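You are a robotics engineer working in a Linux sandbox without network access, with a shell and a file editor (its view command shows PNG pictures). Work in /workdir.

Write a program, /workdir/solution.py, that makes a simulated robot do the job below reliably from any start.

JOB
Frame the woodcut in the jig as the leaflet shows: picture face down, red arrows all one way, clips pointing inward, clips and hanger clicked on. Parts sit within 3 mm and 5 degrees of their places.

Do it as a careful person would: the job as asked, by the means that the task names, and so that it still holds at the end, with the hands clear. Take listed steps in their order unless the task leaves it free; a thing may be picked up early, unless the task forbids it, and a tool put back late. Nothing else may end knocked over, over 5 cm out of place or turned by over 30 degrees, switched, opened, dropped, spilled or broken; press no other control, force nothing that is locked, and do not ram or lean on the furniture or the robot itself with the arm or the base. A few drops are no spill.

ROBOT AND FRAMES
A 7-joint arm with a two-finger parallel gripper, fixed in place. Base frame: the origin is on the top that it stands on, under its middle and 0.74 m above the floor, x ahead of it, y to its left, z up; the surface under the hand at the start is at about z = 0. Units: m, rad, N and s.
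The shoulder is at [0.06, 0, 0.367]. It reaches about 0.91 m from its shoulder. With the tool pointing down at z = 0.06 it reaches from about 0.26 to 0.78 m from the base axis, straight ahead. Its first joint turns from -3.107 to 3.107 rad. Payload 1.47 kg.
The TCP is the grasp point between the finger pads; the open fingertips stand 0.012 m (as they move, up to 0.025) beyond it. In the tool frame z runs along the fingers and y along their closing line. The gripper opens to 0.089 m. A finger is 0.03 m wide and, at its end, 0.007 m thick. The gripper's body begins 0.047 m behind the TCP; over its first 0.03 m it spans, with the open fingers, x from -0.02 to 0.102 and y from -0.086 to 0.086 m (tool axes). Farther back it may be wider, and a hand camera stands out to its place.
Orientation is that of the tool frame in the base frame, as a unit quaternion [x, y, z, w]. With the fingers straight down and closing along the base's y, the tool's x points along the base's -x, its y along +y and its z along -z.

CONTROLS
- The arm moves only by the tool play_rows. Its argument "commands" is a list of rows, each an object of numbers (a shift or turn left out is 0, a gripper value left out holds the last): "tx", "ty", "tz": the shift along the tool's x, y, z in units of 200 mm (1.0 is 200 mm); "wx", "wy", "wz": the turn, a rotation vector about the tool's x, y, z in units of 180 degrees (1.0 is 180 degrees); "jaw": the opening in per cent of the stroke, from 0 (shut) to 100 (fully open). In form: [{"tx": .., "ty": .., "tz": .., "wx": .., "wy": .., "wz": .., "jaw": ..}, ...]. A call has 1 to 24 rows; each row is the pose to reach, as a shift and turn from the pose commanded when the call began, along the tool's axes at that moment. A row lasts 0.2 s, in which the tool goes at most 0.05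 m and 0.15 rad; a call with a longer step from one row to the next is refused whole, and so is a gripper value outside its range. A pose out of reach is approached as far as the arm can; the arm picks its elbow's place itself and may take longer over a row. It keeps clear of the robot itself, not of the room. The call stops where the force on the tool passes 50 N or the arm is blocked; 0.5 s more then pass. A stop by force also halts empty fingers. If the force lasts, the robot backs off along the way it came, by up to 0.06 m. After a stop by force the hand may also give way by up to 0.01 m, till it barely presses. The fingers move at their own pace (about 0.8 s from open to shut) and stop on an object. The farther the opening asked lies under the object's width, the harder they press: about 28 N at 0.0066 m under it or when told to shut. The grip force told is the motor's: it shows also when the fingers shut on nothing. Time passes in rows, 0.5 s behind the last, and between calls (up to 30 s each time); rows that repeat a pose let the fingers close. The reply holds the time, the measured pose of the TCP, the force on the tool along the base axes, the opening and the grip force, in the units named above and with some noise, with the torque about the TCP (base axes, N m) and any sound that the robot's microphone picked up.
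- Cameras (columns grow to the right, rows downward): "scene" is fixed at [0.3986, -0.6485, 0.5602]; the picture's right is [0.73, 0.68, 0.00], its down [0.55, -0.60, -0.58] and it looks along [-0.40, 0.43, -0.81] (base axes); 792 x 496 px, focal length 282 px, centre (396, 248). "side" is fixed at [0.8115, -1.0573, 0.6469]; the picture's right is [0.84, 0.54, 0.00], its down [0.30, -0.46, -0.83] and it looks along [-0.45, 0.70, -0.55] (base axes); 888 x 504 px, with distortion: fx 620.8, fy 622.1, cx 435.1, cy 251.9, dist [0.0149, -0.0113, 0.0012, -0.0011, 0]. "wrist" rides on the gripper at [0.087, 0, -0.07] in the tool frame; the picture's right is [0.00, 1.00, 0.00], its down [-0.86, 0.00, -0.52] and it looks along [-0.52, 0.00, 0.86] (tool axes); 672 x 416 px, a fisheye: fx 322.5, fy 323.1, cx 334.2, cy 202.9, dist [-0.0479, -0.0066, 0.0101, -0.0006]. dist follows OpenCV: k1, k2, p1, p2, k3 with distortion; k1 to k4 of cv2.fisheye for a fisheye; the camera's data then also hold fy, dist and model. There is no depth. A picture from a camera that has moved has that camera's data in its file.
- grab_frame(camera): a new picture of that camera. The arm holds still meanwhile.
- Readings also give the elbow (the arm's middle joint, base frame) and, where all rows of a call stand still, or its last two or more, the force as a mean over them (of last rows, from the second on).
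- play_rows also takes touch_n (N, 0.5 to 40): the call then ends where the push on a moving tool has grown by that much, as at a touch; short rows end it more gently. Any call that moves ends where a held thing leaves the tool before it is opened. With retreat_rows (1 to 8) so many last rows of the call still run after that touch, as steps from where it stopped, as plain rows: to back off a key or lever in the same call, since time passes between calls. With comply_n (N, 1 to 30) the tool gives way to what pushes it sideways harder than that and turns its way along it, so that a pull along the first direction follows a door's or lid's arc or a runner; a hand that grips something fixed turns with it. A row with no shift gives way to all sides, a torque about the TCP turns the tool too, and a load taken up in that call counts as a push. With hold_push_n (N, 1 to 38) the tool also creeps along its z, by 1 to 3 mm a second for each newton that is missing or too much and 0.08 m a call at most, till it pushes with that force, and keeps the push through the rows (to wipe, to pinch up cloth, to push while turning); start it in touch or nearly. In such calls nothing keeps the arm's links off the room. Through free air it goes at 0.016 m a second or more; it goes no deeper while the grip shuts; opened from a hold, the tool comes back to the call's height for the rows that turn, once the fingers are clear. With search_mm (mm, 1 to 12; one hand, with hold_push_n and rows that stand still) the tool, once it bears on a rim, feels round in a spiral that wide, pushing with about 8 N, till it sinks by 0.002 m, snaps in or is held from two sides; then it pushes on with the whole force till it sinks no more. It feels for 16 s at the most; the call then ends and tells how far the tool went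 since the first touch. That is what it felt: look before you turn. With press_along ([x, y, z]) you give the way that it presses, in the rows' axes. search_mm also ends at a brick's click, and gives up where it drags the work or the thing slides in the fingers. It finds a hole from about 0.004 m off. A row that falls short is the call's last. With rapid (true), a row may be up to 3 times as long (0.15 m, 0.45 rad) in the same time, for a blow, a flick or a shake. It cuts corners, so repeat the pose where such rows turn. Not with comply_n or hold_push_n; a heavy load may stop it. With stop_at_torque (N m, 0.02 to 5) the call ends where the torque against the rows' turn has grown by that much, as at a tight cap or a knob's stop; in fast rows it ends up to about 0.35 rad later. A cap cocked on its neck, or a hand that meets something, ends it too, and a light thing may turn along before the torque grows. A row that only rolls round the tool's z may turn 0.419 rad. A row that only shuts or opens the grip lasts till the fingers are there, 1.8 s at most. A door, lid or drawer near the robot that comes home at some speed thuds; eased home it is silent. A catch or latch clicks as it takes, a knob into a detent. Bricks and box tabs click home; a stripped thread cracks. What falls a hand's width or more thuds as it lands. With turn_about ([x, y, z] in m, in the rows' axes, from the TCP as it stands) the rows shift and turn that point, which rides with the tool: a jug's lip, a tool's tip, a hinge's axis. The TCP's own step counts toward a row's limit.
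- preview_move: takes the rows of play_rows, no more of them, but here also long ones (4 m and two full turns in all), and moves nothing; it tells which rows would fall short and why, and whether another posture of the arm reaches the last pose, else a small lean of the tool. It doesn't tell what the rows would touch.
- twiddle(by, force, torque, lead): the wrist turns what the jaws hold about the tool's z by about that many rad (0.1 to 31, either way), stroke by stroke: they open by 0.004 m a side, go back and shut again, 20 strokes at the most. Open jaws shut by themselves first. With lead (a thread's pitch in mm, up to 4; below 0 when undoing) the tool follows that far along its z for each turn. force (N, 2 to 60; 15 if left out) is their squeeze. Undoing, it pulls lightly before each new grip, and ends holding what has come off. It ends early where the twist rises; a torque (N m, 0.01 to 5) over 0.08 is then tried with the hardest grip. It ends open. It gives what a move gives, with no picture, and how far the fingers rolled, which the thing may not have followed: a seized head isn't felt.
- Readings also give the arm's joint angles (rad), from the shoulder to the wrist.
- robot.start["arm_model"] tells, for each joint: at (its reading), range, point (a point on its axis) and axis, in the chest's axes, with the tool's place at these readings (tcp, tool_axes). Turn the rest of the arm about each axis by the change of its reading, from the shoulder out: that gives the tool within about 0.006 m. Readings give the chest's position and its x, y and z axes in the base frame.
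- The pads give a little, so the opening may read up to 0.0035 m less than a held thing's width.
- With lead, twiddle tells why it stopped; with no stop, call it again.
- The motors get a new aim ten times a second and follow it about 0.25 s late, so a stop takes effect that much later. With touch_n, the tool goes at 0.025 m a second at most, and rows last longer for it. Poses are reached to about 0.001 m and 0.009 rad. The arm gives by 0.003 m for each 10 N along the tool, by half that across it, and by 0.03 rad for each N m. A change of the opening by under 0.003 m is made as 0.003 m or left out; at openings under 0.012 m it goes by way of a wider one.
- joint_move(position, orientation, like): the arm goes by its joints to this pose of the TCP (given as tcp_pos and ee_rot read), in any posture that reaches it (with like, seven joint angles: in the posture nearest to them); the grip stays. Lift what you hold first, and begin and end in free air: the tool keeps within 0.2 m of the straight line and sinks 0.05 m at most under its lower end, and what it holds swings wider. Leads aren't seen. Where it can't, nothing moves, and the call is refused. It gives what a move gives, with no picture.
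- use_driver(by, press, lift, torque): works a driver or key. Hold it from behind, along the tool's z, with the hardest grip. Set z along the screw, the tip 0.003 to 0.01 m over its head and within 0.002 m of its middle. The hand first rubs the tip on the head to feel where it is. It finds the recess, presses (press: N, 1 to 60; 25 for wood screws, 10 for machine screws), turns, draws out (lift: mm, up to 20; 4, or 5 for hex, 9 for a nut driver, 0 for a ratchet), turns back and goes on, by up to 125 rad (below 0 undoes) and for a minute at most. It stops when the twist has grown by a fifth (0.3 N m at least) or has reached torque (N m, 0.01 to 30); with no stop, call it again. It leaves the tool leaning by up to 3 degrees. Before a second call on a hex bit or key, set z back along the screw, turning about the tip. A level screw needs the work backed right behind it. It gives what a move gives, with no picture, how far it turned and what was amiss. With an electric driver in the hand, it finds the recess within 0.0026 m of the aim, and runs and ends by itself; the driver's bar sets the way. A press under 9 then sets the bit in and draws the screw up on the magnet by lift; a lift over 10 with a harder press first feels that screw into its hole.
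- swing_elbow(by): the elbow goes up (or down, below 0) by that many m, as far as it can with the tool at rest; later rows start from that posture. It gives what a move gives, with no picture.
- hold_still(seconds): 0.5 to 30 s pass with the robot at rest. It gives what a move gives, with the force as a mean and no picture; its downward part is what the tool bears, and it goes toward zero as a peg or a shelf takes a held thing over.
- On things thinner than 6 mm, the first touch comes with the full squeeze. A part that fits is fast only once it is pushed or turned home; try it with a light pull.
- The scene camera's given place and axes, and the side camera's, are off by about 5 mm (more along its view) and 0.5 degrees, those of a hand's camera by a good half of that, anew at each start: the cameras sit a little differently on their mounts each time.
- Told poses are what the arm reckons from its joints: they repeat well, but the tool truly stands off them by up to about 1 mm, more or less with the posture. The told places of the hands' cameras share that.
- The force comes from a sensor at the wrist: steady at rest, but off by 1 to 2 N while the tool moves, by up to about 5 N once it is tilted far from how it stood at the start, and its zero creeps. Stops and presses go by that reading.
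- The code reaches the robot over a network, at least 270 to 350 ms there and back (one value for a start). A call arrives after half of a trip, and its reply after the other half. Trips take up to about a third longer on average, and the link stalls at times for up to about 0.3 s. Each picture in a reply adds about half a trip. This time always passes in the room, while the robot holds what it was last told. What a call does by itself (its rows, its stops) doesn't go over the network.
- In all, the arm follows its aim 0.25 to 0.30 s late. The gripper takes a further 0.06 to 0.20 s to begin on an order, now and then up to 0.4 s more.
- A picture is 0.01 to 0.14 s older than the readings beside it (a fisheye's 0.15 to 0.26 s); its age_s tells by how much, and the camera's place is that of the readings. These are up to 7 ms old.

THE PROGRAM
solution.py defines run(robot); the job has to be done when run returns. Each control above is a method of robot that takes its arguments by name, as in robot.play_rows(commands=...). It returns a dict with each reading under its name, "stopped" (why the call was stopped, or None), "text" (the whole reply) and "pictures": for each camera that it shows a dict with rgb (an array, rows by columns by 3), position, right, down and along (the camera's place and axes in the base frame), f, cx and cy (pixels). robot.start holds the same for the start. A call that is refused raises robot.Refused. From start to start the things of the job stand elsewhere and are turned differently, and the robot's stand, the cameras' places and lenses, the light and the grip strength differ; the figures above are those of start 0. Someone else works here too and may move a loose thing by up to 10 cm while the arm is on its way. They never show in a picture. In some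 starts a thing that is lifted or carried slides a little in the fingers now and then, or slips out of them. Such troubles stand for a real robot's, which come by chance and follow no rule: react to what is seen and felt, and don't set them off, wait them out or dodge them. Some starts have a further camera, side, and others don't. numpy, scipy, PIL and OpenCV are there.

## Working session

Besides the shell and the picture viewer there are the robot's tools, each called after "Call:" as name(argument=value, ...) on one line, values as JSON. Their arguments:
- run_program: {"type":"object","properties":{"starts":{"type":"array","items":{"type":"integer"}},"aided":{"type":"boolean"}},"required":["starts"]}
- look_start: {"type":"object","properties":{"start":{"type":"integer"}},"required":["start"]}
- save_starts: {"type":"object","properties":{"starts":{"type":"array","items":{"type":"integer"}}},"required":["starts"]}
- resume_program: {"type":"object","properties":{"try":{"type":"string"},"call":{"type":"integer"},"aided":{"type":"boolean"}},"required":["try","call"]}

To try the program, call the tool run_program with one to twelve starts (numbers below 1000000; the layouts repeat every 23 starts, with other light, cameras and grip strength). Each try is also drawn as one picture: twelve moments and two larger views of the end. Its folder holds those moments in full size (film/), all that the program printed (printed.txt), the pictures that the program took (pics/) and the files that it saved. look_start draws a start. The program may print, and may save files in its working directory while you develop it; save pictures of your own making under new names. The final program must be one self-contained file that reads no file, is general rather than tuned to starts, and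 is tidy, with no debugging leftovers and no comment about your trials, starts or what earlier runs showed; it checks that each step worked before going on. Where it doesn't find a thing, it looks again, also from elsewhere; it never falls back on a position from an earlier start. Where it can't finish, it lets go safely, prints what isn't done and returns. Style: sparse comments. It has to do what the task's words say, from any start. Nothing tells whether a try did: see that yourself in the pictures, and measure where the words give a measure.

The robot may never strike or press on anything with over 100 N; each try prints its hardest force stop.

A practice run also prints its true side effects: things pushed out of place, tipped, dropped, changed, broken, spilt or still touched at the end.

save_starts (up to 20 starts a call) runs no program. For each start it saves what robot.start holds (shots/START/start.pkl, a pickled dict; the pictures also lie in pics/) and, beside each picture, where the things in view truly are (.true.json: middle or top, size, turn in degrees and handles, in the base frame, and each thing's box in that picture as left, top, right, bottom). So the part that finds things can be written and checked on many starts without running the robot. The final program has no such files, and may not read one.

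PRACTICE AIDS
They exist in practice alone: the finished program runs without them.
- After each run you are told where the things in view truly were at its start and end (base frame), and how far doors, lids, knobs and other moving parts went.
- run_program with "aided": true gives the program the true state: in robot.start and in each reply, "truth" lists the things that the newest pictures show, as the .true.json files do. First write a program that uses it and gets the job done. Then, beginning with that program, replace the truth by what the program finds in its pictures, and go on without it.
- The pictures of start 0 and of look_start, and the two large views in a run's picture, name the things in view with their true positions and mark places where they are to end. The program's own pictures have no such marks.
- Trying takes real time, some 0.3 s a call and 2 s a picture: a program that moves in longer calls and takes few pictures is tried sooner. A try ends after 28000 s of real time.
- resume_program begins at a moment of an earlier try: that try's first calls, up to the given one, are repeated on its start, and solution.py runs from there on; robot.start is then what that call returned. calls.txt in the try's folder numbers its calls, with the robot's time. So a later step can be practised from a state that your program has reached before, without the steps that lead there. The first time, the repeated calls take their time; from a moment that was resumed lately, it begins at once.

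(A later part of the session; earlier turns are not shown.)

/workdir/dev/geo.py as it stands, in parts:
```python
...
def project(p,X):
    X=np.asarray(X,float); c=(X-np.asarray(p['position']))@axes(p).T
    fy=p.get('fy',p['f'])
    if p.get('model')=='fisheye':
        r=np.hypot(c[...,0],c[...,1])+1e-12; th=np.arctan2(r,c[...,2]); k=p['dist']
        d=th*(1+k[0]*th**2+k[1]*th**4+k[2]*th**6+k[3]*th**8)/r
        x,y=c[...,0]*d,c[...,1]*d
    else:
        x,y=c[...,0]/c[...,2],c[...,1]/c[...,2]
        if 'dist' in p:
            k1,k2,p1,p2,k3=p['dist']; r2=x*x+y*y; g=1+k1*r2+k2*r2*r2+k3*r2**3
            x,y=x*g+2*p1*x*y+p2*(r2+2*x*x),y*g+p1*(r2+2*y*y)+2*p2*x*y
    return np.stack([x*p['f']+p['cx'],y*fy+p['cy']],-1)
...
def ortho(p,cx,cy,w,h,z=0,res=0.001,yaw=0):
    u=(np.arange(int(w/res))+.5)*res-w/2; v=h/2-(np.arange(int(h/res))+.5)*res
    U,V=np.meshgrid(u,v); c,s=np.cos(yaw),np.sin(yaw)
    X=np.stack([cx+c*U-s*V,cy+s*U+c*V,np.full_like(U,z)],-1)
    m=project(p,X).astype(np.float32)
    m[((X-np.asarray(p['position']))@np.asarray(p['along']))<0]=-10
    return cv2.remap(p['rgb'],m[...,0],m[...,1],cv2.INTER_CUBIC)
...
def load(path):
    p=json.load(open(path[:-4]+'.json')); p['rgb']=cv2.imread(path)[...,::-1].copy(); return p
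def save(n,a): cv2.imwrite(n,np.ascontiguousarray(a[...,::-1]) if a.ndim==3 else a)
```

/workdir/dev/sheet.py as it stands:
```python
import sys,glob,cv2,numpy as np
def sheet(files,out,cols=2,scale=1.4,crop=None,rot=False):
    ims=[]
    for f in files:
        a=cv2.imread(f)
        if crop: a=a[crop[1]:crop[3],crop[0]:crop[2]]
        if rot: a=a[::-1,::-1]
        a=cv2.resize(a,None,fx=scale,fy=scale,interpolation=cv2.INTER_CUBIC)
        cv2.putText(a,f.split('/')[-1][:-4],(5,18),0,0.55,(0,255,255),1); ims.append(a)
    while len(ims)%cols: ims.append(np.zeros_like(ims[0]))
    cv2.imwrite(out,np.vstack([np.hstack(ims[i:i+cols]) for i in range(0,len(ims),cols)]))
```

View /workdir/v/a.png

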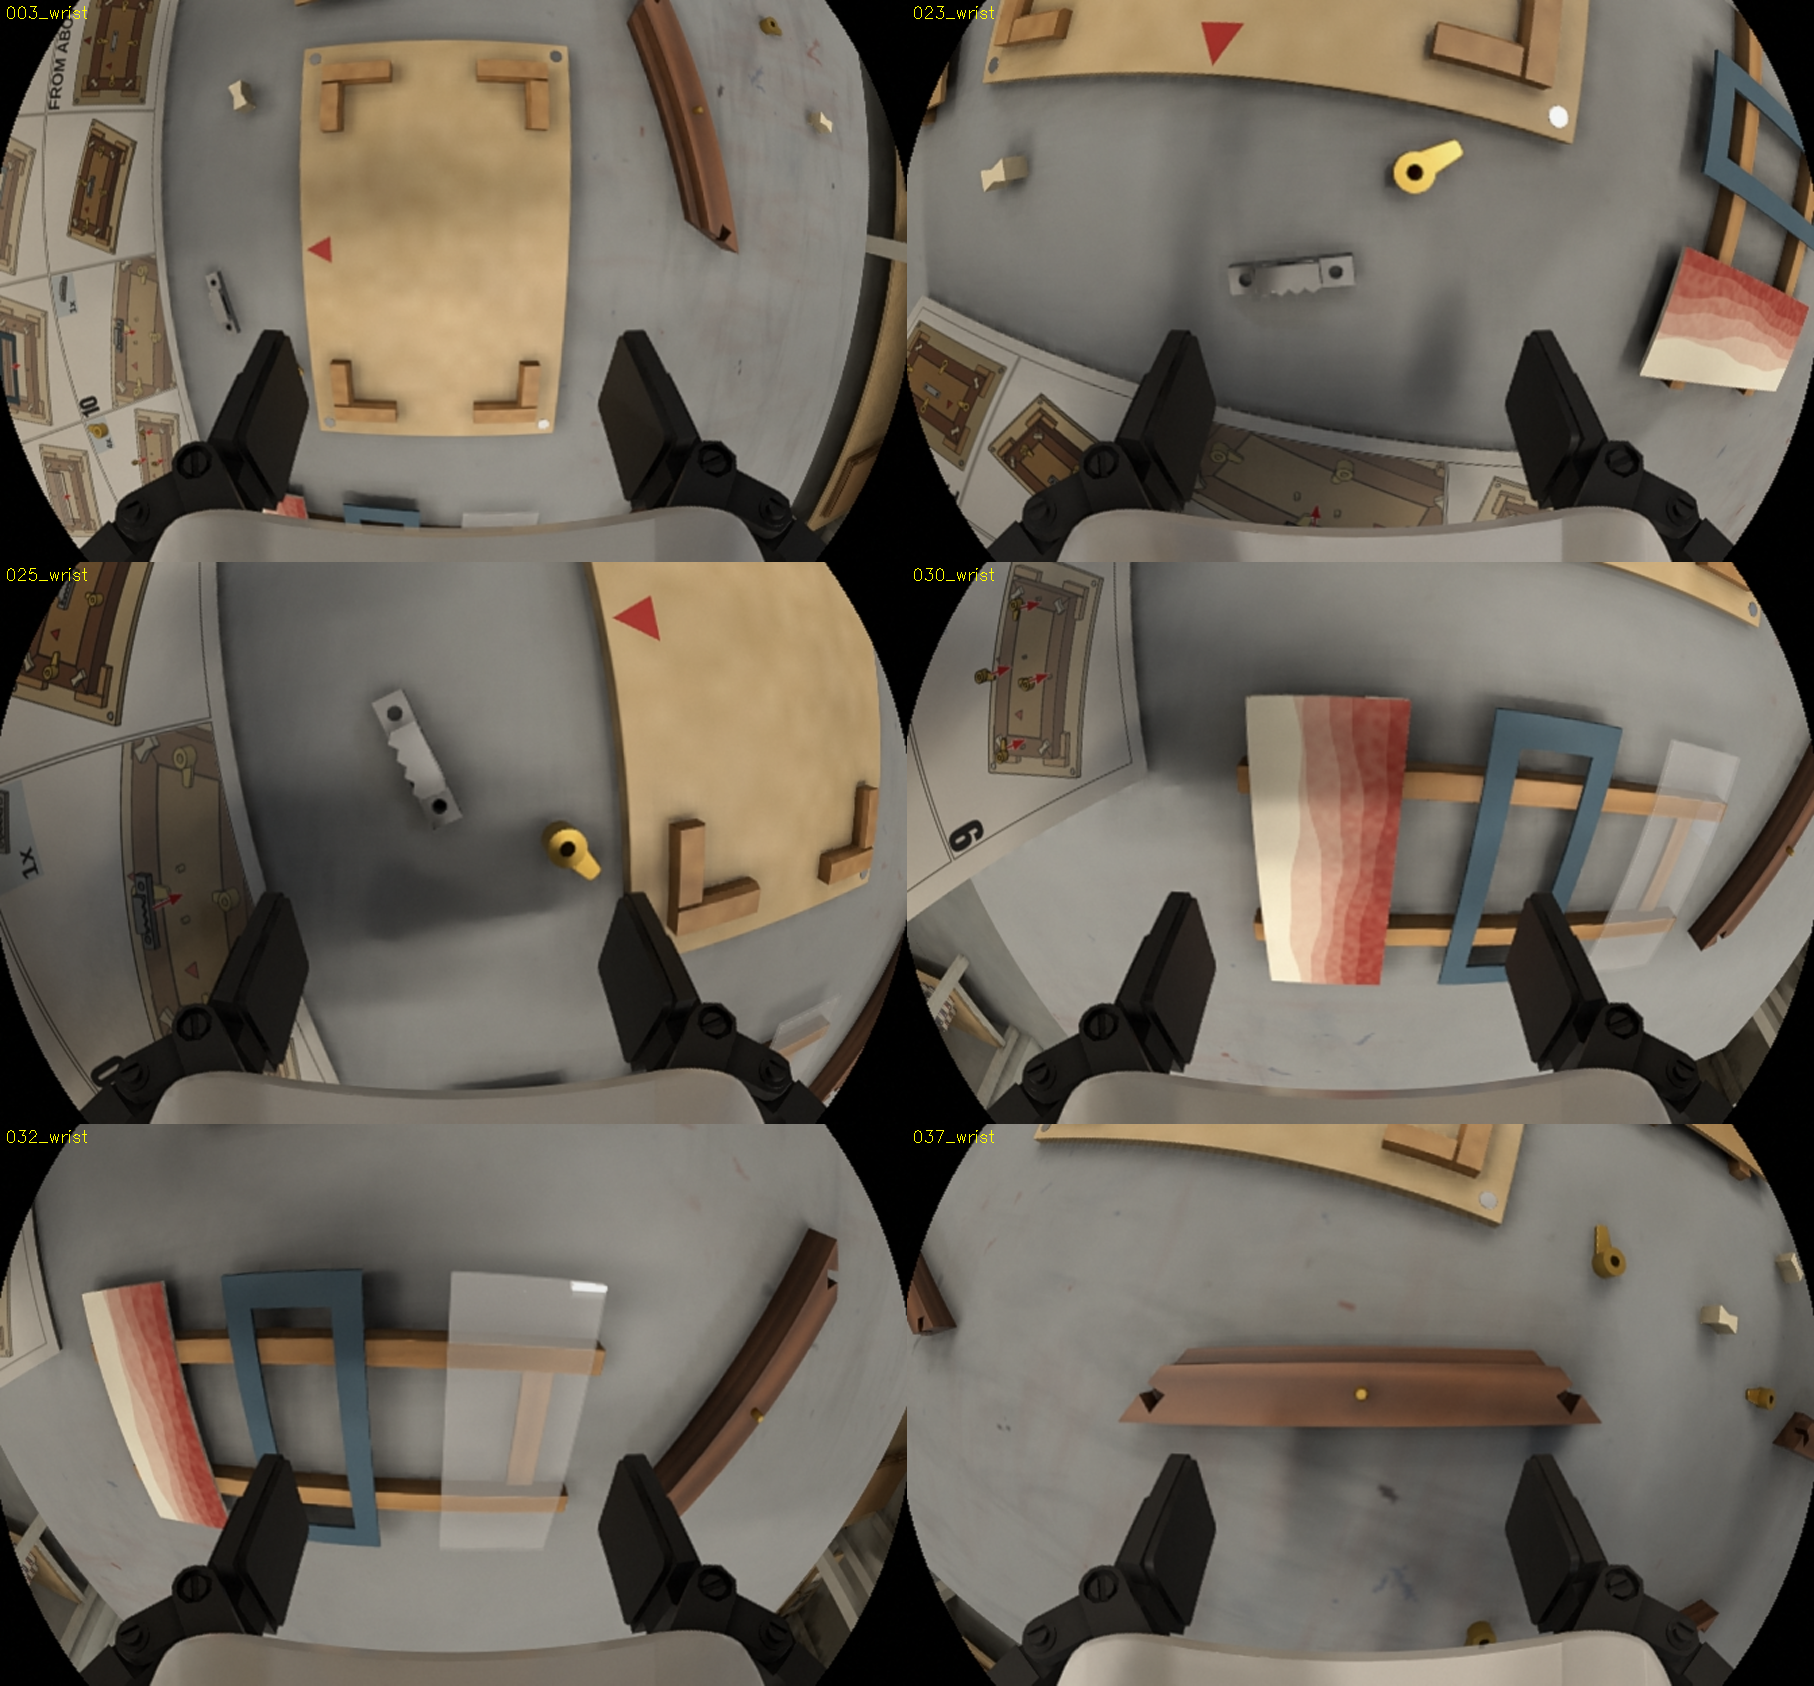

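View /workdir/v/b.png

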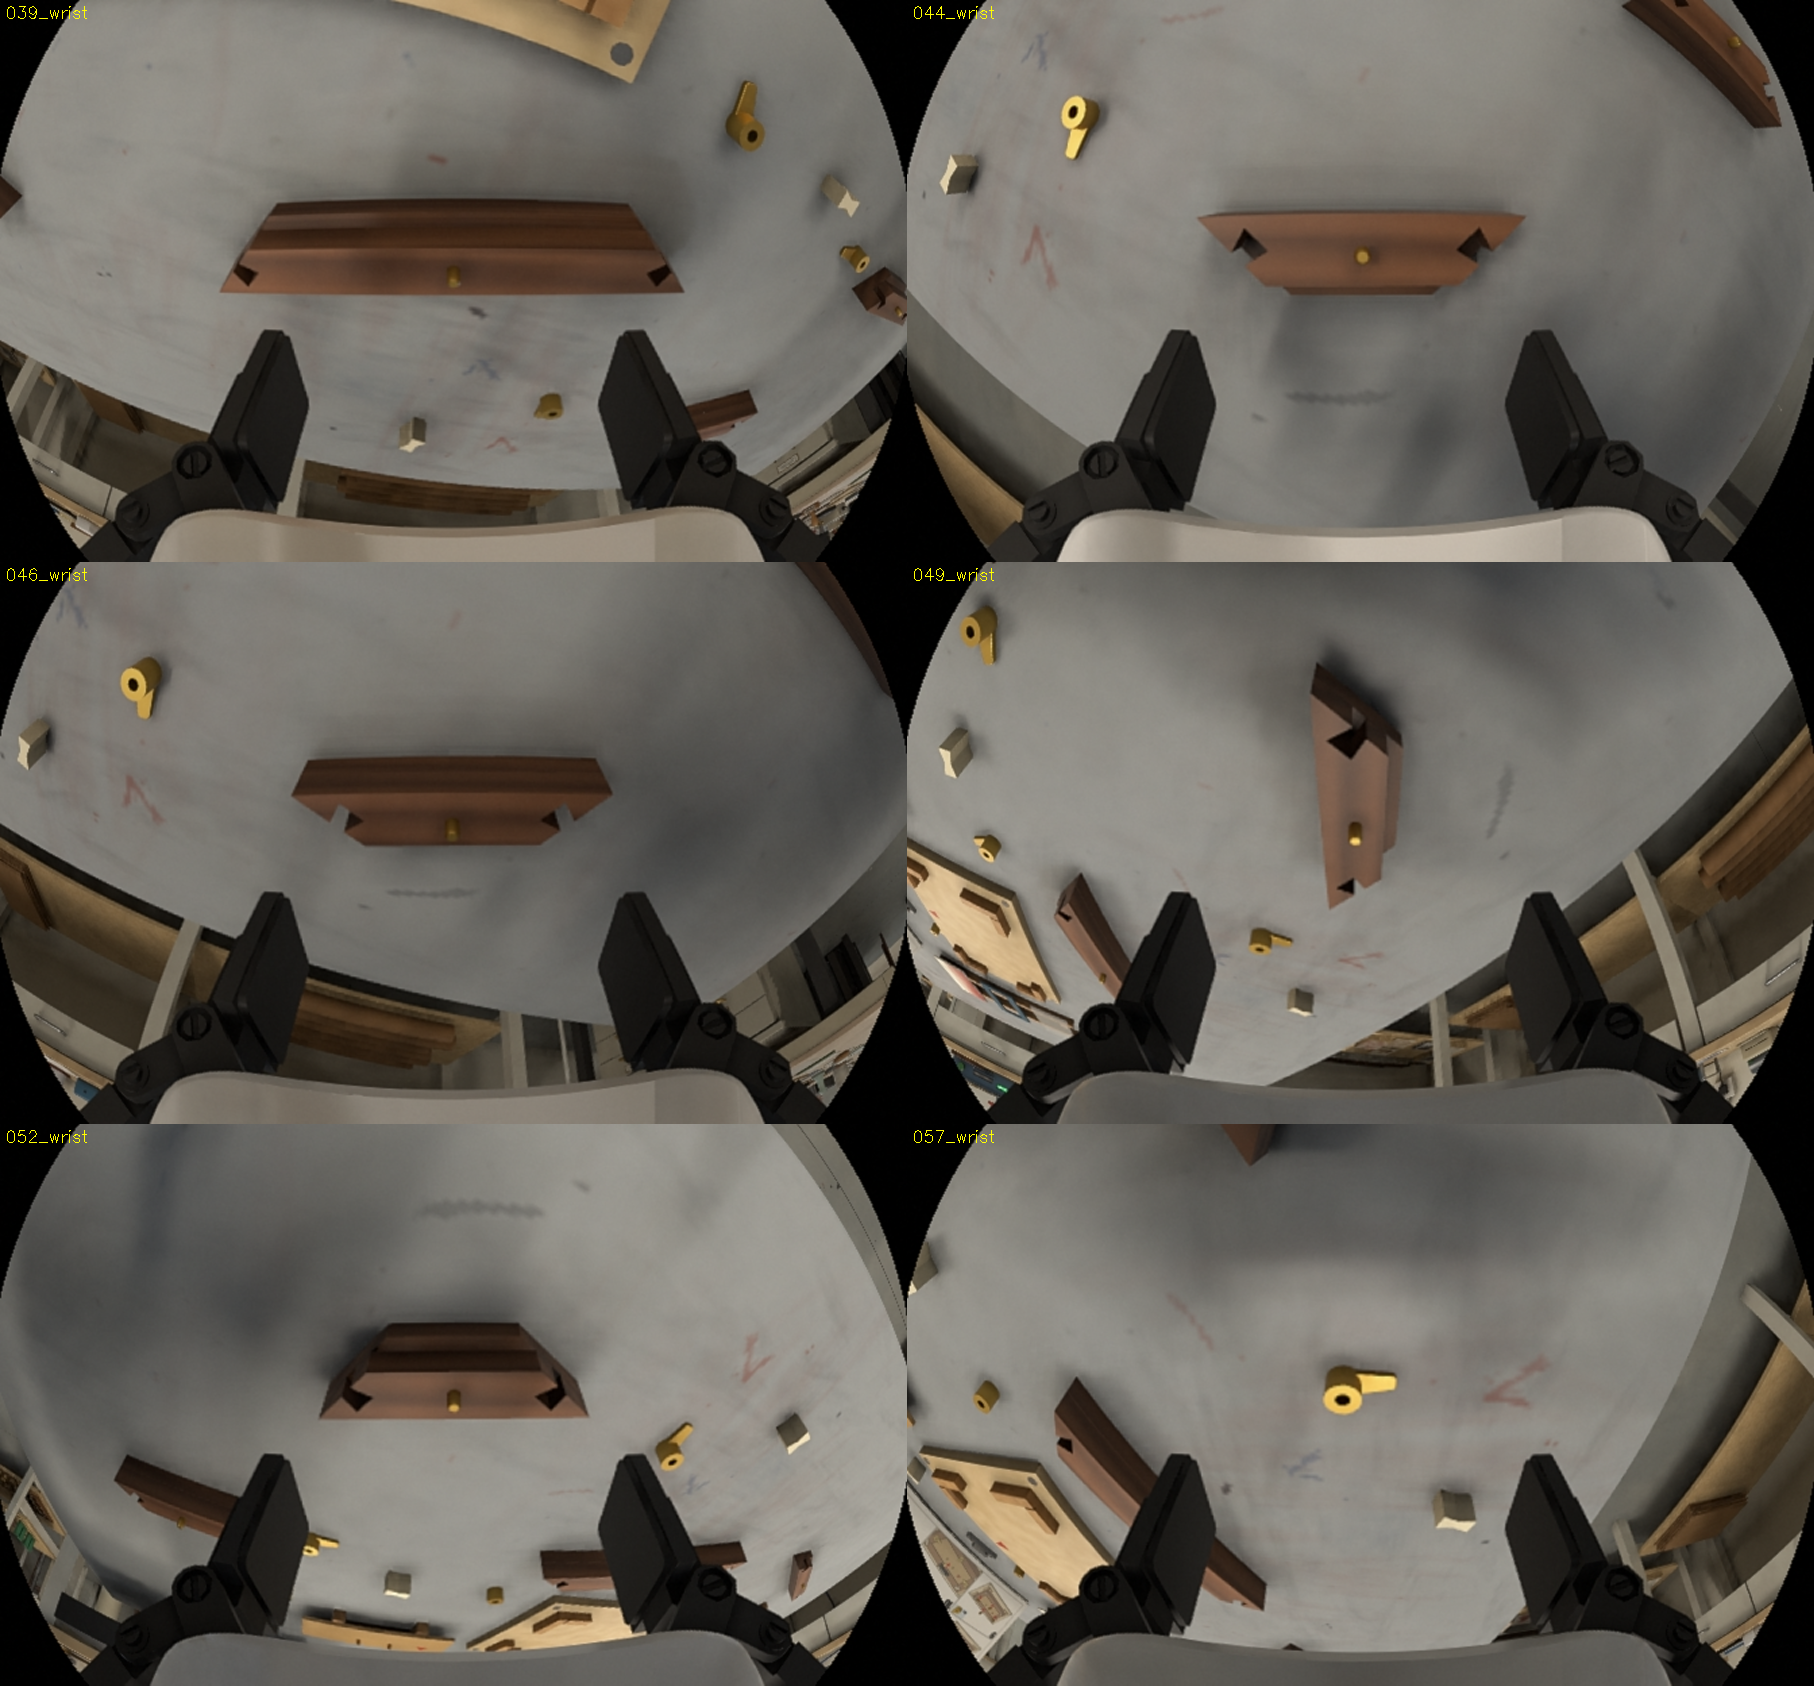

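View /workdir/v/c.png

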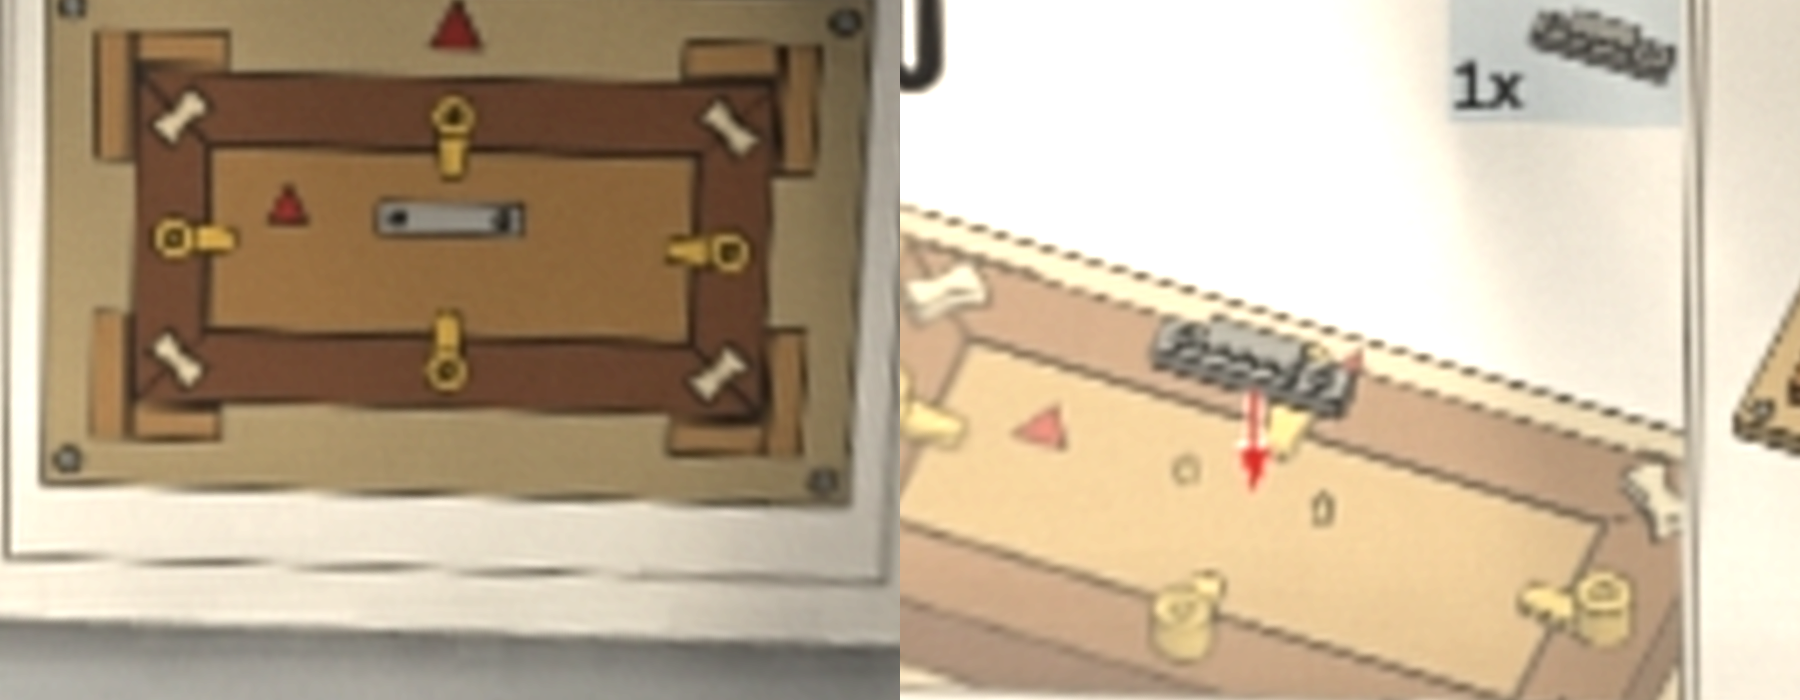

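```bash
cd /workdir/dev; python3 - <<'E'
from sheet import *
from geo import *
F=sorted(glob.glob('../runs/003_start0/pics/*wrist.png'))[1:]
def z(i,box,s):
    a=cv2.imread(F[i])[box[1]:box[3],box[0]:box[2]]
    a=cv2.resize(a,None,fx=s,fy=s,interpolation=cv2.INTER_LANCZOS4)
    return np.clip((a/255.)**0.7*255,0,255).astype(np.uint8)
r1=np.hstack([z(8,(225,165,345,245),5),z(9,(245,105,365,185),5),z(8,(320,80,440,160),5)])
r2=np.hstack([z(17,(205,145,325,225),5),z(19,(260,85,380,165),5),z(20,(225,140,345,220),5)])
r3=np.hstack([z(23,(275,170,395,250),5),z(22,(280,160,400,240),5),z(8,(370,0,490,80),5)])
b=cv2.resize(cv2.imread(F[-1]),(646,400))
r4=np.hstack([b,z(25,(220,140,450,240),4)[:400,:900],np.zeros((400,254,3),np.uint8)])
cv2.imwrite('../v/a.png',np.vstack([r1,r2,r3,r4]))
E
```

```text
(no output)
```

View /workdir/v/a.png

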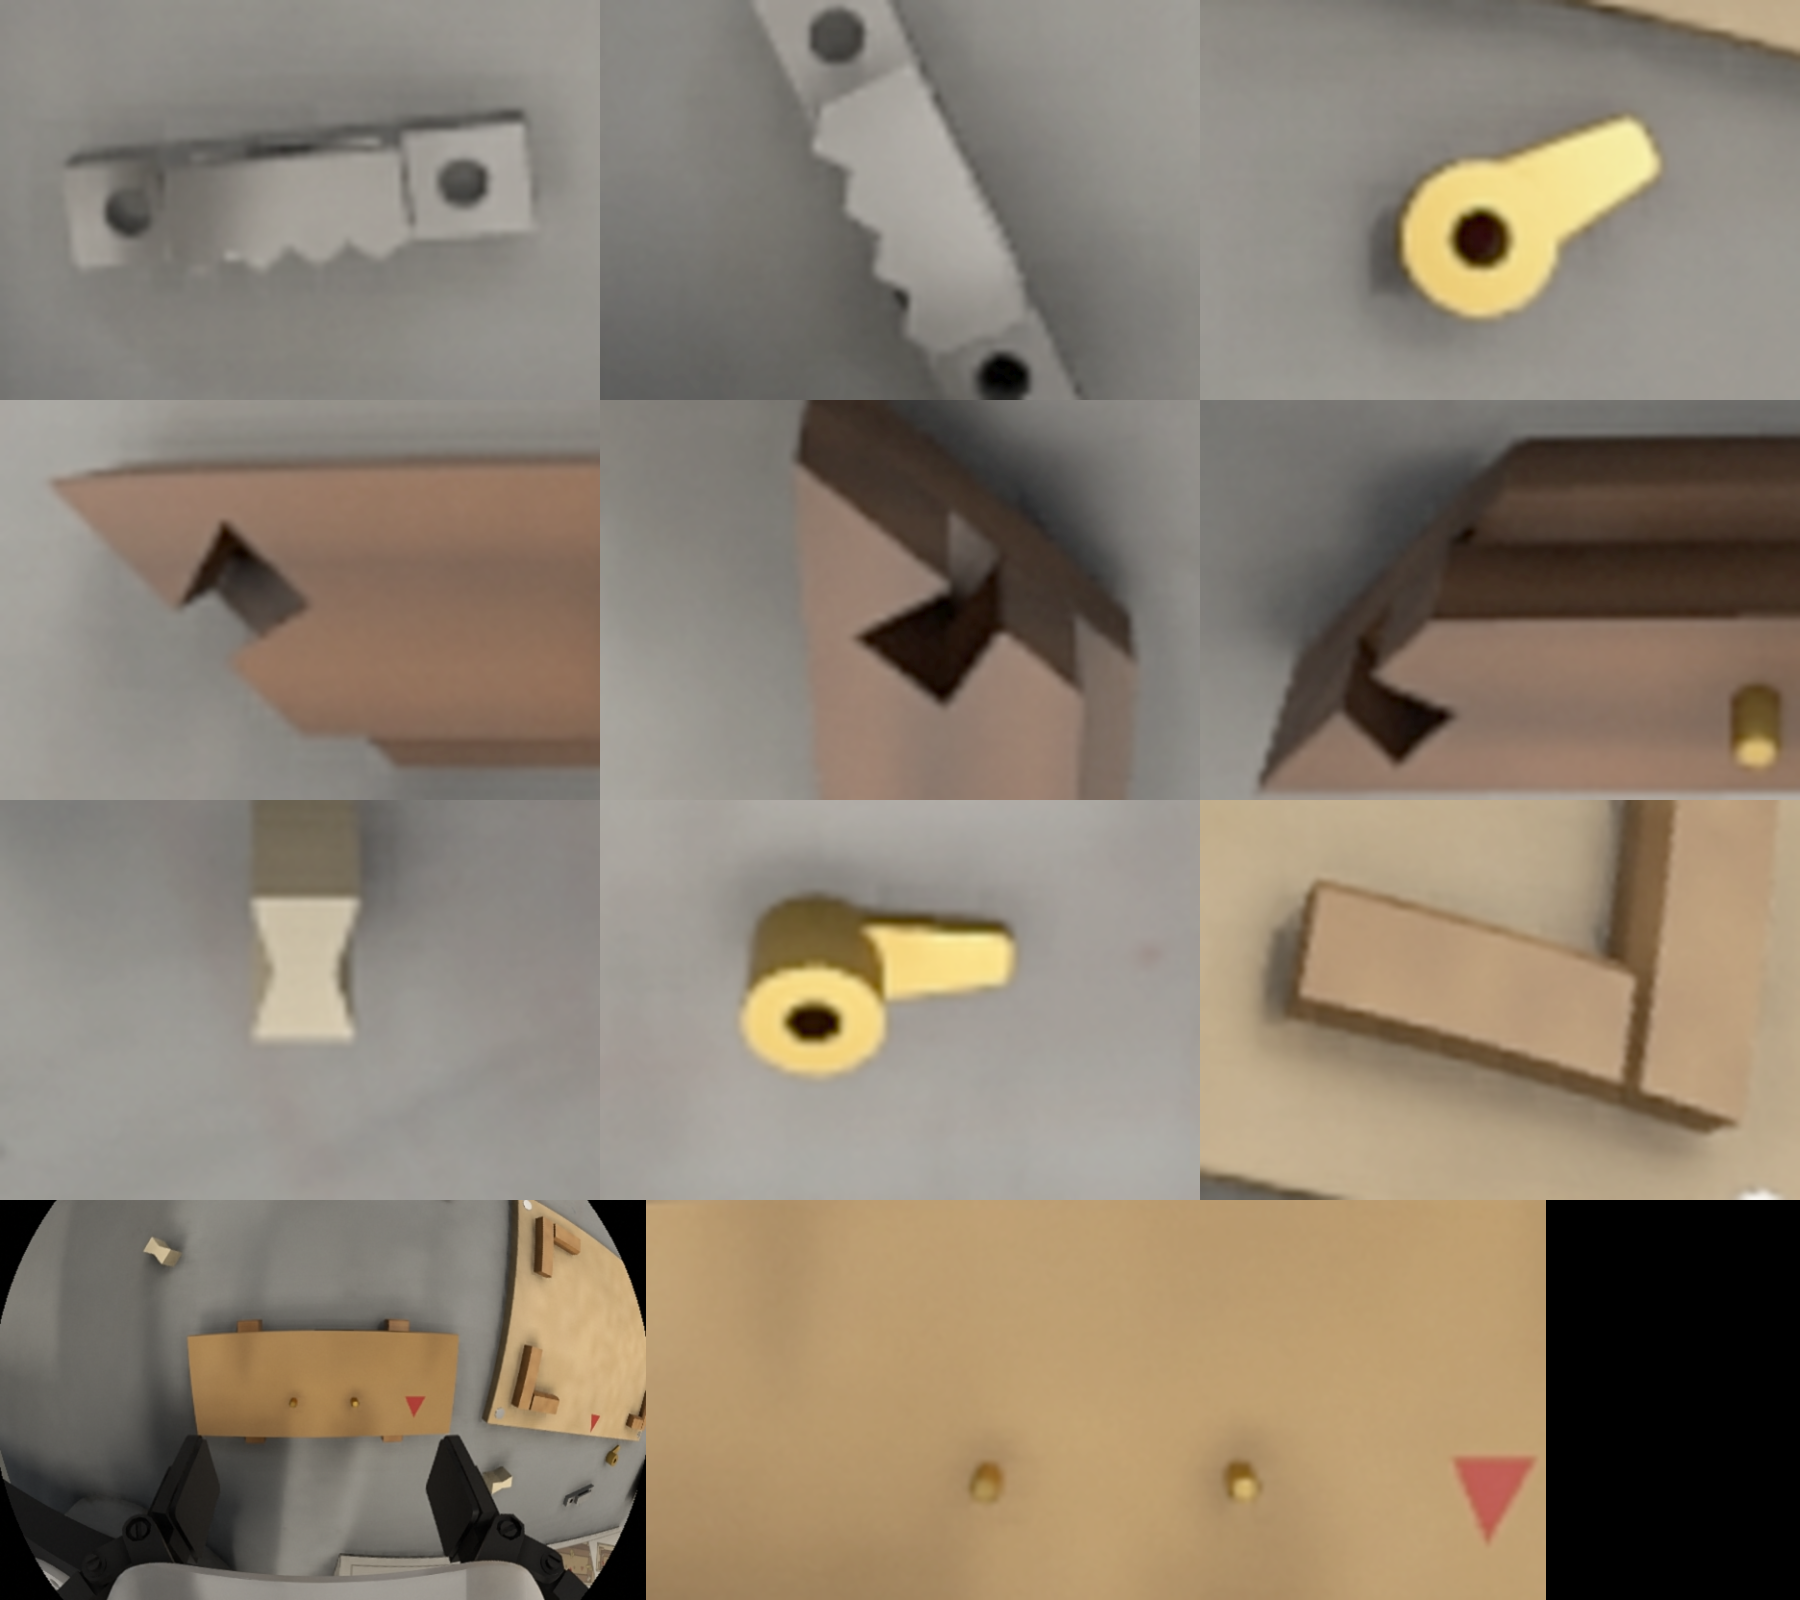

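```bash
cd /workdir/dev; cat > vis.py <<'E'
import numpy as np, cv2
from scipy.spatial.transform import Rotation as Rot
MM = 0.001

def pose(x=0.0, y=0.0, z=0.0, yaw=0.0):
    c, s = np.cos(yaw), np.sin(yaw)
    return np.array([[c, -s, 0, x], [s, c, 0, y], [0, 0, 1, z], [0, 0, 0, 1.0]])

def screw(v):
    T = np.eye(4)
    T[:3, :3] = cv2.Rodrigues(np.array(v[3:], float))[0]
    T[:3, 3] = v[:3]
    return T

def apply(T, p):
    return np.asarray(p, float) @ T[:3, :3].T + T[:3, 3]

inv = np.linalg.inv

def heading(T):
    return np.arctan2(T[1, 0], T[0, 0])

def box(x0, x1, y0, y1):
    return [(x0, y0), (x1, y0), (x1, y1), (x0, y1)]

def disc(x, y, r, n=20):
    return [(x + r * np.cos(a), y + r * np.sin(a)) for a in np.arange(n) * 2 * np.pi / n]

def in_polygon(poly, p):
    a, b = poly, np.roll(poly, -1, 0)
    x, y = p[..., 0, None], p[..., 1, None]
    cross = ((a[:, 1] > y) != (b[:, 1] > y)) & (x < a[:, 0] + (y - a[:, 1]) * (b[:, 0] - a[:, 0]) / (b[:, 1] - a[:, 1] + 1e-15))
    return cross.sum(-1) % 2 == 1

class View:
    def __init__(self, pic, mount=np.eye(4)):
        self.pic = pic
        self.told = np.eye(4)
        self.told[:3, :3] = Rot.from_matrix(np.array([pic['right'], pic['down'], pic['along']], float).T).as_matrix()
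        self.told[:3, 3] = pic['position']
        self.T = self.told @ mount
        self.f = np.array([pic['f'], pic.get('fy', pic['f'])])
        self.c = np.array([pic['cx'], pic['cy']])
        self.rgb = np.asarray(pic['rgb'], np.float32)
        self.valid = np.ones(self.rgb.shape[:2], np.uint8)

    def image_of(self, c):
        r = np.hypot(c[..., 0], c[..., 1]) + 1e-12
        th = np.arctan2(r, c[..., 2]); k = self.pic['dist']; t2 = th * th
        d = th * (1 + t2 * (k[0] + t2 * (k[1] + t2 * (k[2] + t2 * k[3])))) / r
        return c[..., :2] * d[..., None] * self.f + self.c

    def project(self, p):
        return self.image_of(apply(inv(self.T), p))

    def sample(self, uv, img=None):
        uv = np.asarray(uv, np.float32)
        img = self.rgb if img is None else img
        flat = uv.reshape(-1, uv.shape[-2], 2)
        out = cv2.remap(img, flat, None, cv2.INTER_CUBIC if img.dtype == np.float32 else cv2.INTER_NEAREST)
        return out.reshape(uv.shape[:-1] + img.shape[2:])

class Shape:
    def __init__(self, prisms, marks=(), step=2.0, like=None):
        self.prisms = [(np.array(p, float) * MM, a * MM, b * MM) for p, a, b in prisms]
        seg, sides = [], []
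        for poly, z0, z1 in self.prisms:
            nxt, prv = np.roll(poly, -1, 0), np.roll(poly, 1, 0)
            for a, b, o in zip(poly, nxt, prv):
                seg += [((*a, z1), (*b, z1)), ((*a, z0), (*b, z0)), ((*a, z0), (*a, z1))]
                u, v = (b - a) / np.linalg.norm(b - a), (a - o) / np.linalg.norm(a - o)
                sides += [np.zeros(4), np.zeros(4), np.r_[u, v] * (u @ v > 0.9)]
        for poly, z in marks:
            poly = np.array(poly, float) * MM
            for a, b in zip(poly, np.roll(poly, -1, 0)):
                seg.append(((*a, z * MM), (*b, z * MM))); sides.append(np.full(4, np.nan))
        seg, sides = np.array(seg), np.array(sides)
        d = seg[:, 1] - seg[:, 0]; length = np.linalg.norm(d, axis=1)
        if like is None:
            n = np.maximum(1, (length / (step * MM)).astype(int))
            self.i = np.repeat(np.arange(len(seg)), n)
            self.t = np.concatenate([(np.arange(k) + 0.5) / k for k in n])
        else:
            self.i, self.t = like.i, like.t
        self.pts = seg[self.i, 0] + d[self.i] * self.t[:, None]
        self.tan = (d / length[:, None])[self.i]
        self.sides = sides[self.i]
        if like is None:
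            u = np.where(np.abs(self.tan[:, 2:]) > 0.5, [1.0, 0, 0], [0, 0, 1.0]); v = np.cross(self.tan, u)
            a = (np.arange(16) + 0.5) * np.pi / 8
            ring = self.pts[:, None] + 0.1 * MM * (np.cos(a)[:, None] * u[:, None] + np.sin(a)[:, None] * v[:, None])
            filled = self.contains(ring).sum(1)
            keep = (filled < 16) & ((filled != 8) | np.any(self.sides != 0, 1))
            self.i, self.t, self.pts, self.tan, self.sides = (x[keep] for x in (self.i, self.t, self.pts, self.tan, self.sides))
        self.sides = np.nan_to_num(self.sides)

    def contains(self, p):
        hit = np.zeros(p.shape[:-1], bool)
        for poly, z0, z1 in self.prisms:
            hit |= (p[..., 2] > z0) & (p[..., 2] < z1) & in_polygon(poly, p)
        return hit

    def hides(self, pts, eye):
        d = eye - pts
        pts = pts + d * (0.3 * MM / np.linalg.norm(d, axis=1))[:, None]
        hit = np.zeros(len(pts), bool)
        for poly, z0, z1 in self.prisms:
            ta, tb = (z0 - pts[:, 2]) / (d[:, 2] + 1e-12), (z1 - pts[:, 2]) / (d[:, 2] + 1e-12)
            lo, hi = np.clip(np.minimum(ta, tb), 0, 1), np.clip(np.maximum(ta, tb), 0, 1)
            k = np.flatnonzero((hi > lo) & ~hit)
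            if not len(k): continue
            p, e = pts[k, :2] + d[k, :2] * lo[k, None], d[k, :2] * (hi - lo)[k, None]
            g = np.roll(poly, -1, 0) - poly; w = poly - p[:, None]
            den = e[:, None, 0] * g[:, 1] - e[:, None, 1] * g[:, 0] + 1e-18
            s = (w[..., 0] * g[:, 1] - w[..., 1] * g[:, 0]) / den
            t = (w[..., 0] * e[:, None, 1] - w[..., 1] * e[:, None, 0]) / den
            hit[k] = ((s > 0) & (s < 1) & (t >= 0) & (t <= 1)).any(1) | in_polygon(poly, p)
        return hit

    def seen_from(self, eye):
        d = (eye - self.pts)[:, :2]; s = self.sides
        limb = (s[:, 0] * d[:, 1] - s[:, 1] * d[:, 0]) * (s[:, 2] * d[:, 1] - s[:, 3] * d[:, 0]) <= 0
        return limb & ~self.hides(self.pts, eye)

def find_edges(view, uv, normal, reach):
    s = np.arange(-reach - 1, reach + 1.01, 0.5)
    along = normal[:, ::-1] * [1, -1]
    line = uv[:, None] + s[:, None] * normal[:, None]
    prof = sum(view.sample(line + k * along[:, None]) for k in (-0.8, 0, 0.8)) / 3
    prof = np.sqrt(np.maximum(prof, 0) + 10) * 22
    g = np.linalg.norm(prof[:, 2:] - prof[:, :-2], axis=2) / np.sqrt(3)
    mid = g[:, 1:-1]; s = s[2:-2]
    peak = (mid >= g[:, :-2]) & (mid >= g[:, 2:])
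    k = np.argmax(peak * np.minimum(mid, 25) ** 0.7 * np.exp(-0.5 * (s / (0.6 * reach)) ** 2), 1)
    r = np.arange(len(uv))
    a, b, c = g[r, k], g[r, k + 1], g[r, k + 2]
    off = s[k] + 0.25 * (a - c) / np.minimum(a - 2 * b + c, -1e-6)
    return off, b * peak[r, k] * view.sample(line, view.valid).min(1)

def devfit(items, x0, sigma, reaches=(8, 6, 4, 3, 2, 2, 1.5, 1.5), verbose=False):
    """items: list of (view, fn) with fn(x, like) -> (shape, T camera<-shape)"""
    x = np.array(x0, float); sigma = np.array(sigma, float); free = np.flatnonzero(sigma > 0)
    for reach in reaches:
        J, R, W = [], [], []
        for view, fn in items:
            sh, T = fn(x, None)
            k = sh.seen_from(inv(T)[:3, 3])
            uv = view.image_of(apply(T, sh.pts[k]))
            if not len(uv): continue
            t = view.image_of(apply(T, sh.pts[k] + 0.2 * MM * sh.tan[k])) - uv
            n = t[:, ::-1] * [1, -1] / (np.linalg.norm(t, axis=1, keepdims=True) + 1e-12)
            off, st = find_edges(view, uv, n, reach)
            cols = []
            for j in free:
                y = x.copy(); y[j] += sigma[j] * 1e-3
                s2, T2 = fn(y, sh)
                cols.append(((view.image_of(apply(T2, s2.pts[k])) - uv) * n).sum(1) * 1e3)
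            J.append(np.array(cols).T); R.append(off); W.append(np.clip((st - 3) / 12, 0, 1))
        sizes = [len(r) for r in R]
        J, R, W = np.vstack(J), np.concatenate(R), np.concatenate(W)
        d = np.zeros(len(free)); prior = (x - x0)[free] / sigma[free]
        for it in range(8):
            w = W / (1 + ((R - J @ d) / (reach * (0.5 if it < 2 else 0.2))) ** 2) ** 2 / 0.5 ** 2
            H = J.T @ (J * w[:, None]) + np.eye(len(free))
            d = np.linalg.solve(H, J.T @ (w * R) - prior)
        x[free] += d * sigma[free]
    e = R - J @ d
    sd = np.zeros(len(x)); sd[free] = np.sqrt(np.diag(inv(H))) * sigma[free]
    if verbose:
        o = 0
        for s in sizes:
            g = W[o:o + s] > 0.3
            print('  n', g.sum(), 'med', np.median(np.abs(e[o:o + s][g])).round(2) if g.any() else None, end=';'); o += s
        print()
    return x, sd

def overlay(view, shape, T, scale=4, pad=12, size=None):
    k = shape.seen_from(inv(T)[:3, 3]); uv = view.image_of(apply(T, shape.pts[k]))
    h, w = view.rgb.shape[:2]
    lo = np.clip(uv.min(0) - pad, 0, [w - 20, h - 20]).astype(int); hi = np.clip(uv.max(0) + pad, 20, [w, h]).astype(int)
    if size: scale = min(size[0] / (hi[0] - lo[0]), size[1] / (hi[1] - lo[1]))
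    a = cv2.resize(view.rgb[lo[1]:hi[1], lo[0]:hi[0]], None, fx=scale, fy=scale, interpolation=cv2.INTER_CUBIC).clip(0, 255).astype(np.uint8)
    for p in (uv - lo + 0.5) * scale - 0.5: cv2.circle(a, tuple(np.round(p * 16).astype(int).tolist()), 18, (0, 255, 0), -1, cv2.LINE_AA, 4)
    if size:
        o = np.zeros((size[1], size[0], 3), np.uint8); a = a[:size[1], :size[0]]; o[:a.shape[0], :a.shape[1]] = a; a = o
    return a
E
python3 - <<'E'
from geo import *
import glob
F=sorted(glob.glob('../runs/003_start0/pics/*wrist.png'))[1:]
a=ortho(load(F[0]),0.31,-0.39,0.28,0.2,z=0.008,res=0.0002,yaw=np.pi/2)
for x in range(0,1400,50): cv2.line(a,(x,0),(x,12),(0,255,0),1); cv2.putText(a,str(int(x/5-140)),(x-10,25),0,0.4,(0,255,0),1)
for y in range(0,1000,50): cv2.line(a,(0,y),(12,y),(0,255,0),1); cv2.putText(a,str(int(100-y/5)),(14,y+4),0,0.4,(0,255,0),1)
save('../v/a.png',a)
E
```

```text
(no output)
```

View /workdir/v/a.png

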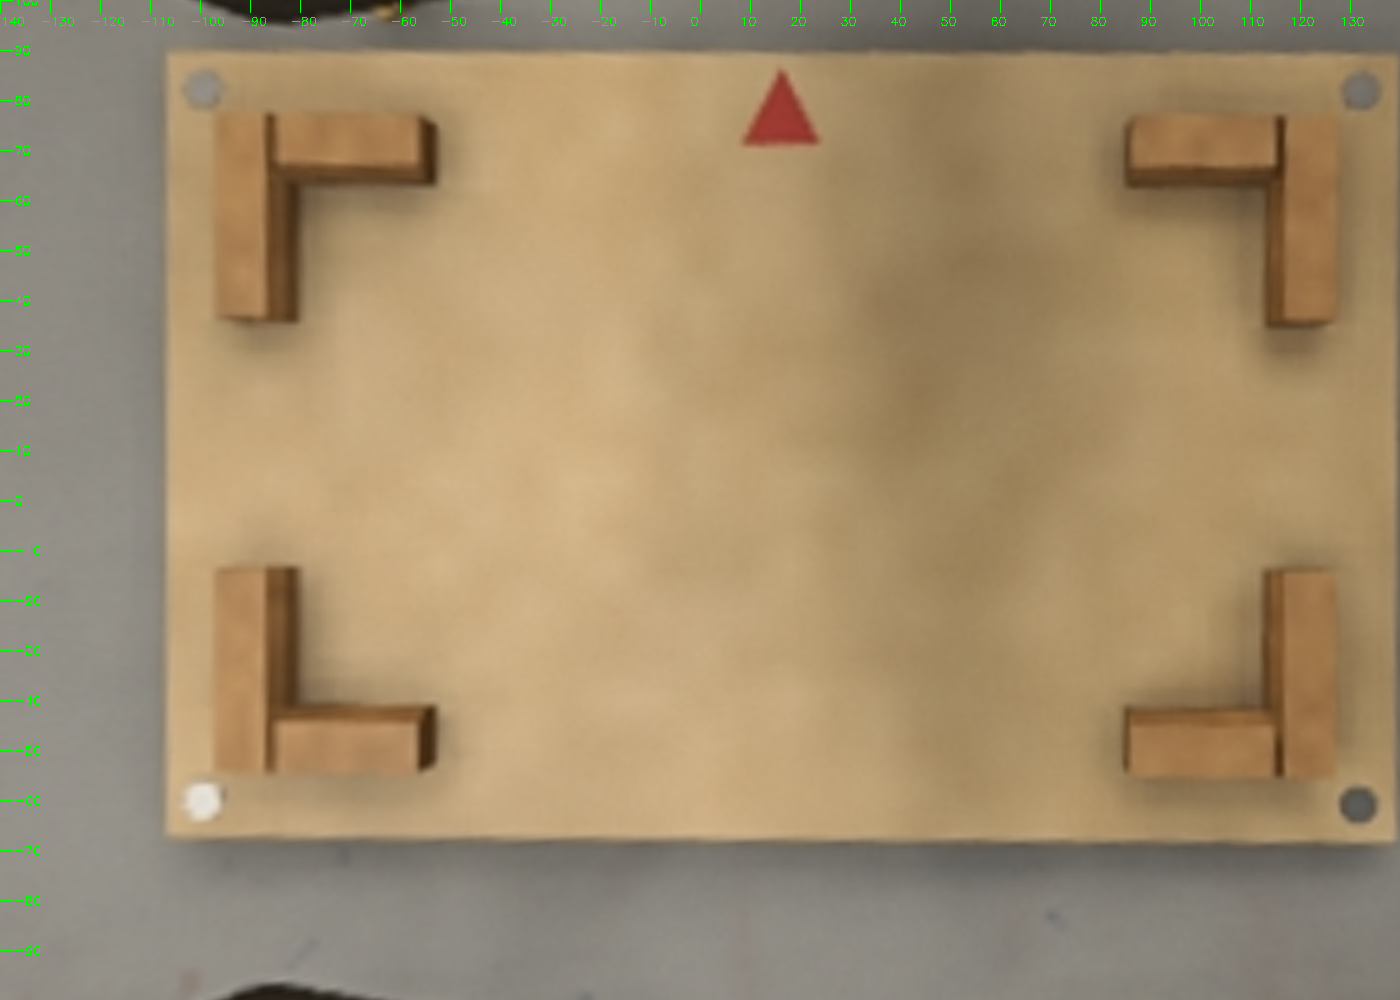

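```bash
cd /workdir/dev; cat > m1.py <<'E'
from vis import *
import geo,glob
np.set_printoptions(precision=2,suppress=True,linewidth=160)
F=sorted(glob.glob('../runs/003_start0/pics/*wrist.png'))[1:]
V=[View(geo.load(f)) for f in F]
fm=np.median(np.array([v.rgb for v in V]),0)
mx=np.max(np.array([v.rgb.mean(2) for v in V]),0)
valid=cv2.erode((mx>75).astype(np.uint8),np.ones((7,7),np.uint8)); valid[368:]=0
for v in V: v.valid=valid
def jig(d,like=None):
    L,W,H,ix,iy,w,h,a0,a1,b0,sx,sy,sr,t0,t1,tw=d
    P=[(box(-L,L,-W,W),0,H)]; M=[([(-tw,t0),(tw,t0),(0,t1)],H)]
    for i in (1,-1):
        for j in (1,-1):
            P+=[(np.array(box(ix,ix+w,b0,iy+w))*[i,j],H,H+h),(np.array(box(a0,a1,iy,iy+w))*[i,j],H,H+h)]
            M+=[(disc(i*sx,j*sy,sr,12),H+0.2)]
    return Shape(P,M,3,like)
def rail(d,like=None):
    L,w,lip,H,hl,hp,c,wa,wb,dp,pr,py,ph=d   # origin: middle of the top's width, +y inward
    s=np.sqrt(.5); o=np.array([L-c,-w/2+c]); u=np.array([-s,s]); n=np.array([-s,-s])
    half=[(L,-w/2),o-u*wa,o-u*wb+n*dp,o+u*wb+n*dp,o+u*wa,(L-w,w/2)]
    top=np.vstack([half,np.array(half[::-1])*[-1,1]])
    P=[([(L,-w/2),(L-w-lip,w/2+lip),(-L+w+lip,w/2+lip),(-L,-w/2)],0,hl),([(L,-w/2),(L-w,w/2),(-L+w,w/2),(-L,-w/2)],0,hp),(top,hp,H),(disc(0,py,pr,12),H,H+ph)]
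    return Shape(P,(),1.5,like)
def key(d,like=None):
    L,a,b,H=d
    return Shape([([(L,-b),(L,b),(0,a),(-L,b),(-L,-b),(0,-a)],0,H)],(),0.7,like)
def clip(d,like=None):
    r,H,rh,L,w0,w1,t=d
    return Shape([(disc(0,0,r,24),0,H),([(0,-w0),(L,-w1),(L,w1),(0,w0)],0,t)],[(disc(0,0,rh,12),H)],1,like)
def back(d,like=None):
    L,W,z0,z1,px,py,pr,ph,ax,t0,t1,tw=d
    return Shape([(box(-L,L,-W,W),z0,z1),(disc(px,py,pr,12),z1,z1+ph),(disc(-px,py,pr,12),z1,z1+ph)],[([(ax-tw,t0),(ax+tw,t0),(ax,t1)],z1)],1.5,like)
if __name__=='__main__':
    d0=[123,78.5,8,97.5,52.5,10,10,69.5,96.5,24.5,116,71.5,3.8,60,75,7.5]
    x0=np.r_[np.zeros(6),0.31-0.0112,-0.39+0.0165,0,np.pi/2,d0]
    def item(v): return (v,lambda x,like:(jig(x[10:],like),inv(v.told@screw(x[:6]))@pose(*x[6:10])))
    its=[item(V[i]) for i in (0,1,8,9,10,13,14,15,24,25)]
    x,sd=devfit(its,x0,np.r_[[.003]*3,[.006]*3,.005,.005,.001,.02,np.zeros(16)],reaches=(14,10,8,6,4,3),verbose=True)
    print(x[:10]*1000)
    x,sd=devfit(its,x,np.r_[[.003]*3,[.006]*3,.005,.005,.001,.02,0.3,np.ones(15)*2],reaches=(4,3,2,2,1.5),verbose=True)
    print(x[:10]*1000,sd[:10]*1000); print(x[10:],sd[10:]); np.save('x003.npy',x)
    geo.save('../v/a.png',np.vstack([np.hstack([overlay(v,*fn(x,None),size=(900,560)) for v,fn in its[k:k+2]]) for k in (0,2)]))
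E
time python3 m1.py
```

```text
  n 630 med 0.97;  n 458 med 0.89;  n 310 med 0.7;  n 323 med 0.7;  n 430 med 0.89;  n 292 med 0.52;  n 238 med 0.2;  n 46 med 0.36;  n 390 med 0.78;  n 438 med 0.47;
[   1.31    1.43   -3.05  -14.04   -1.26   -1.39  299.21 -377.89    1.33 1567.54]
  n 623 med 0.18;  n 510 med 0.19;  n 361 med 0.2;  n 327 med 0.17;  n 435 med 0.3;  n 284 med 0.12;  n 256 med 0.15;  n 66 med 0.18;  n 404 med 0.22;  n 440 med 0.29;
[  -1.14    4.11   -3.93   -6.29    4.6    -2.51  299.14 -379.24    1.43 1570.59] [0.05 0.06 0.08 0.21 0.2  0.15 0.01 0.02 0.1  0.17]
[124.83  79.85   8.17  97.77  52.68  11.89   9.2   69.57  97.72  24.6  117.39  72.08   3.94  61.05  76.47   7.93] [0.03 0.02 0.09 0.03 0.04 0.04 0.05 0.05 0.07 0.06 0.06 0.05 0.04 0.1  0.26 0.14]
real	0m5.774s
user	0m6.127s
sys	0m0.299s
```

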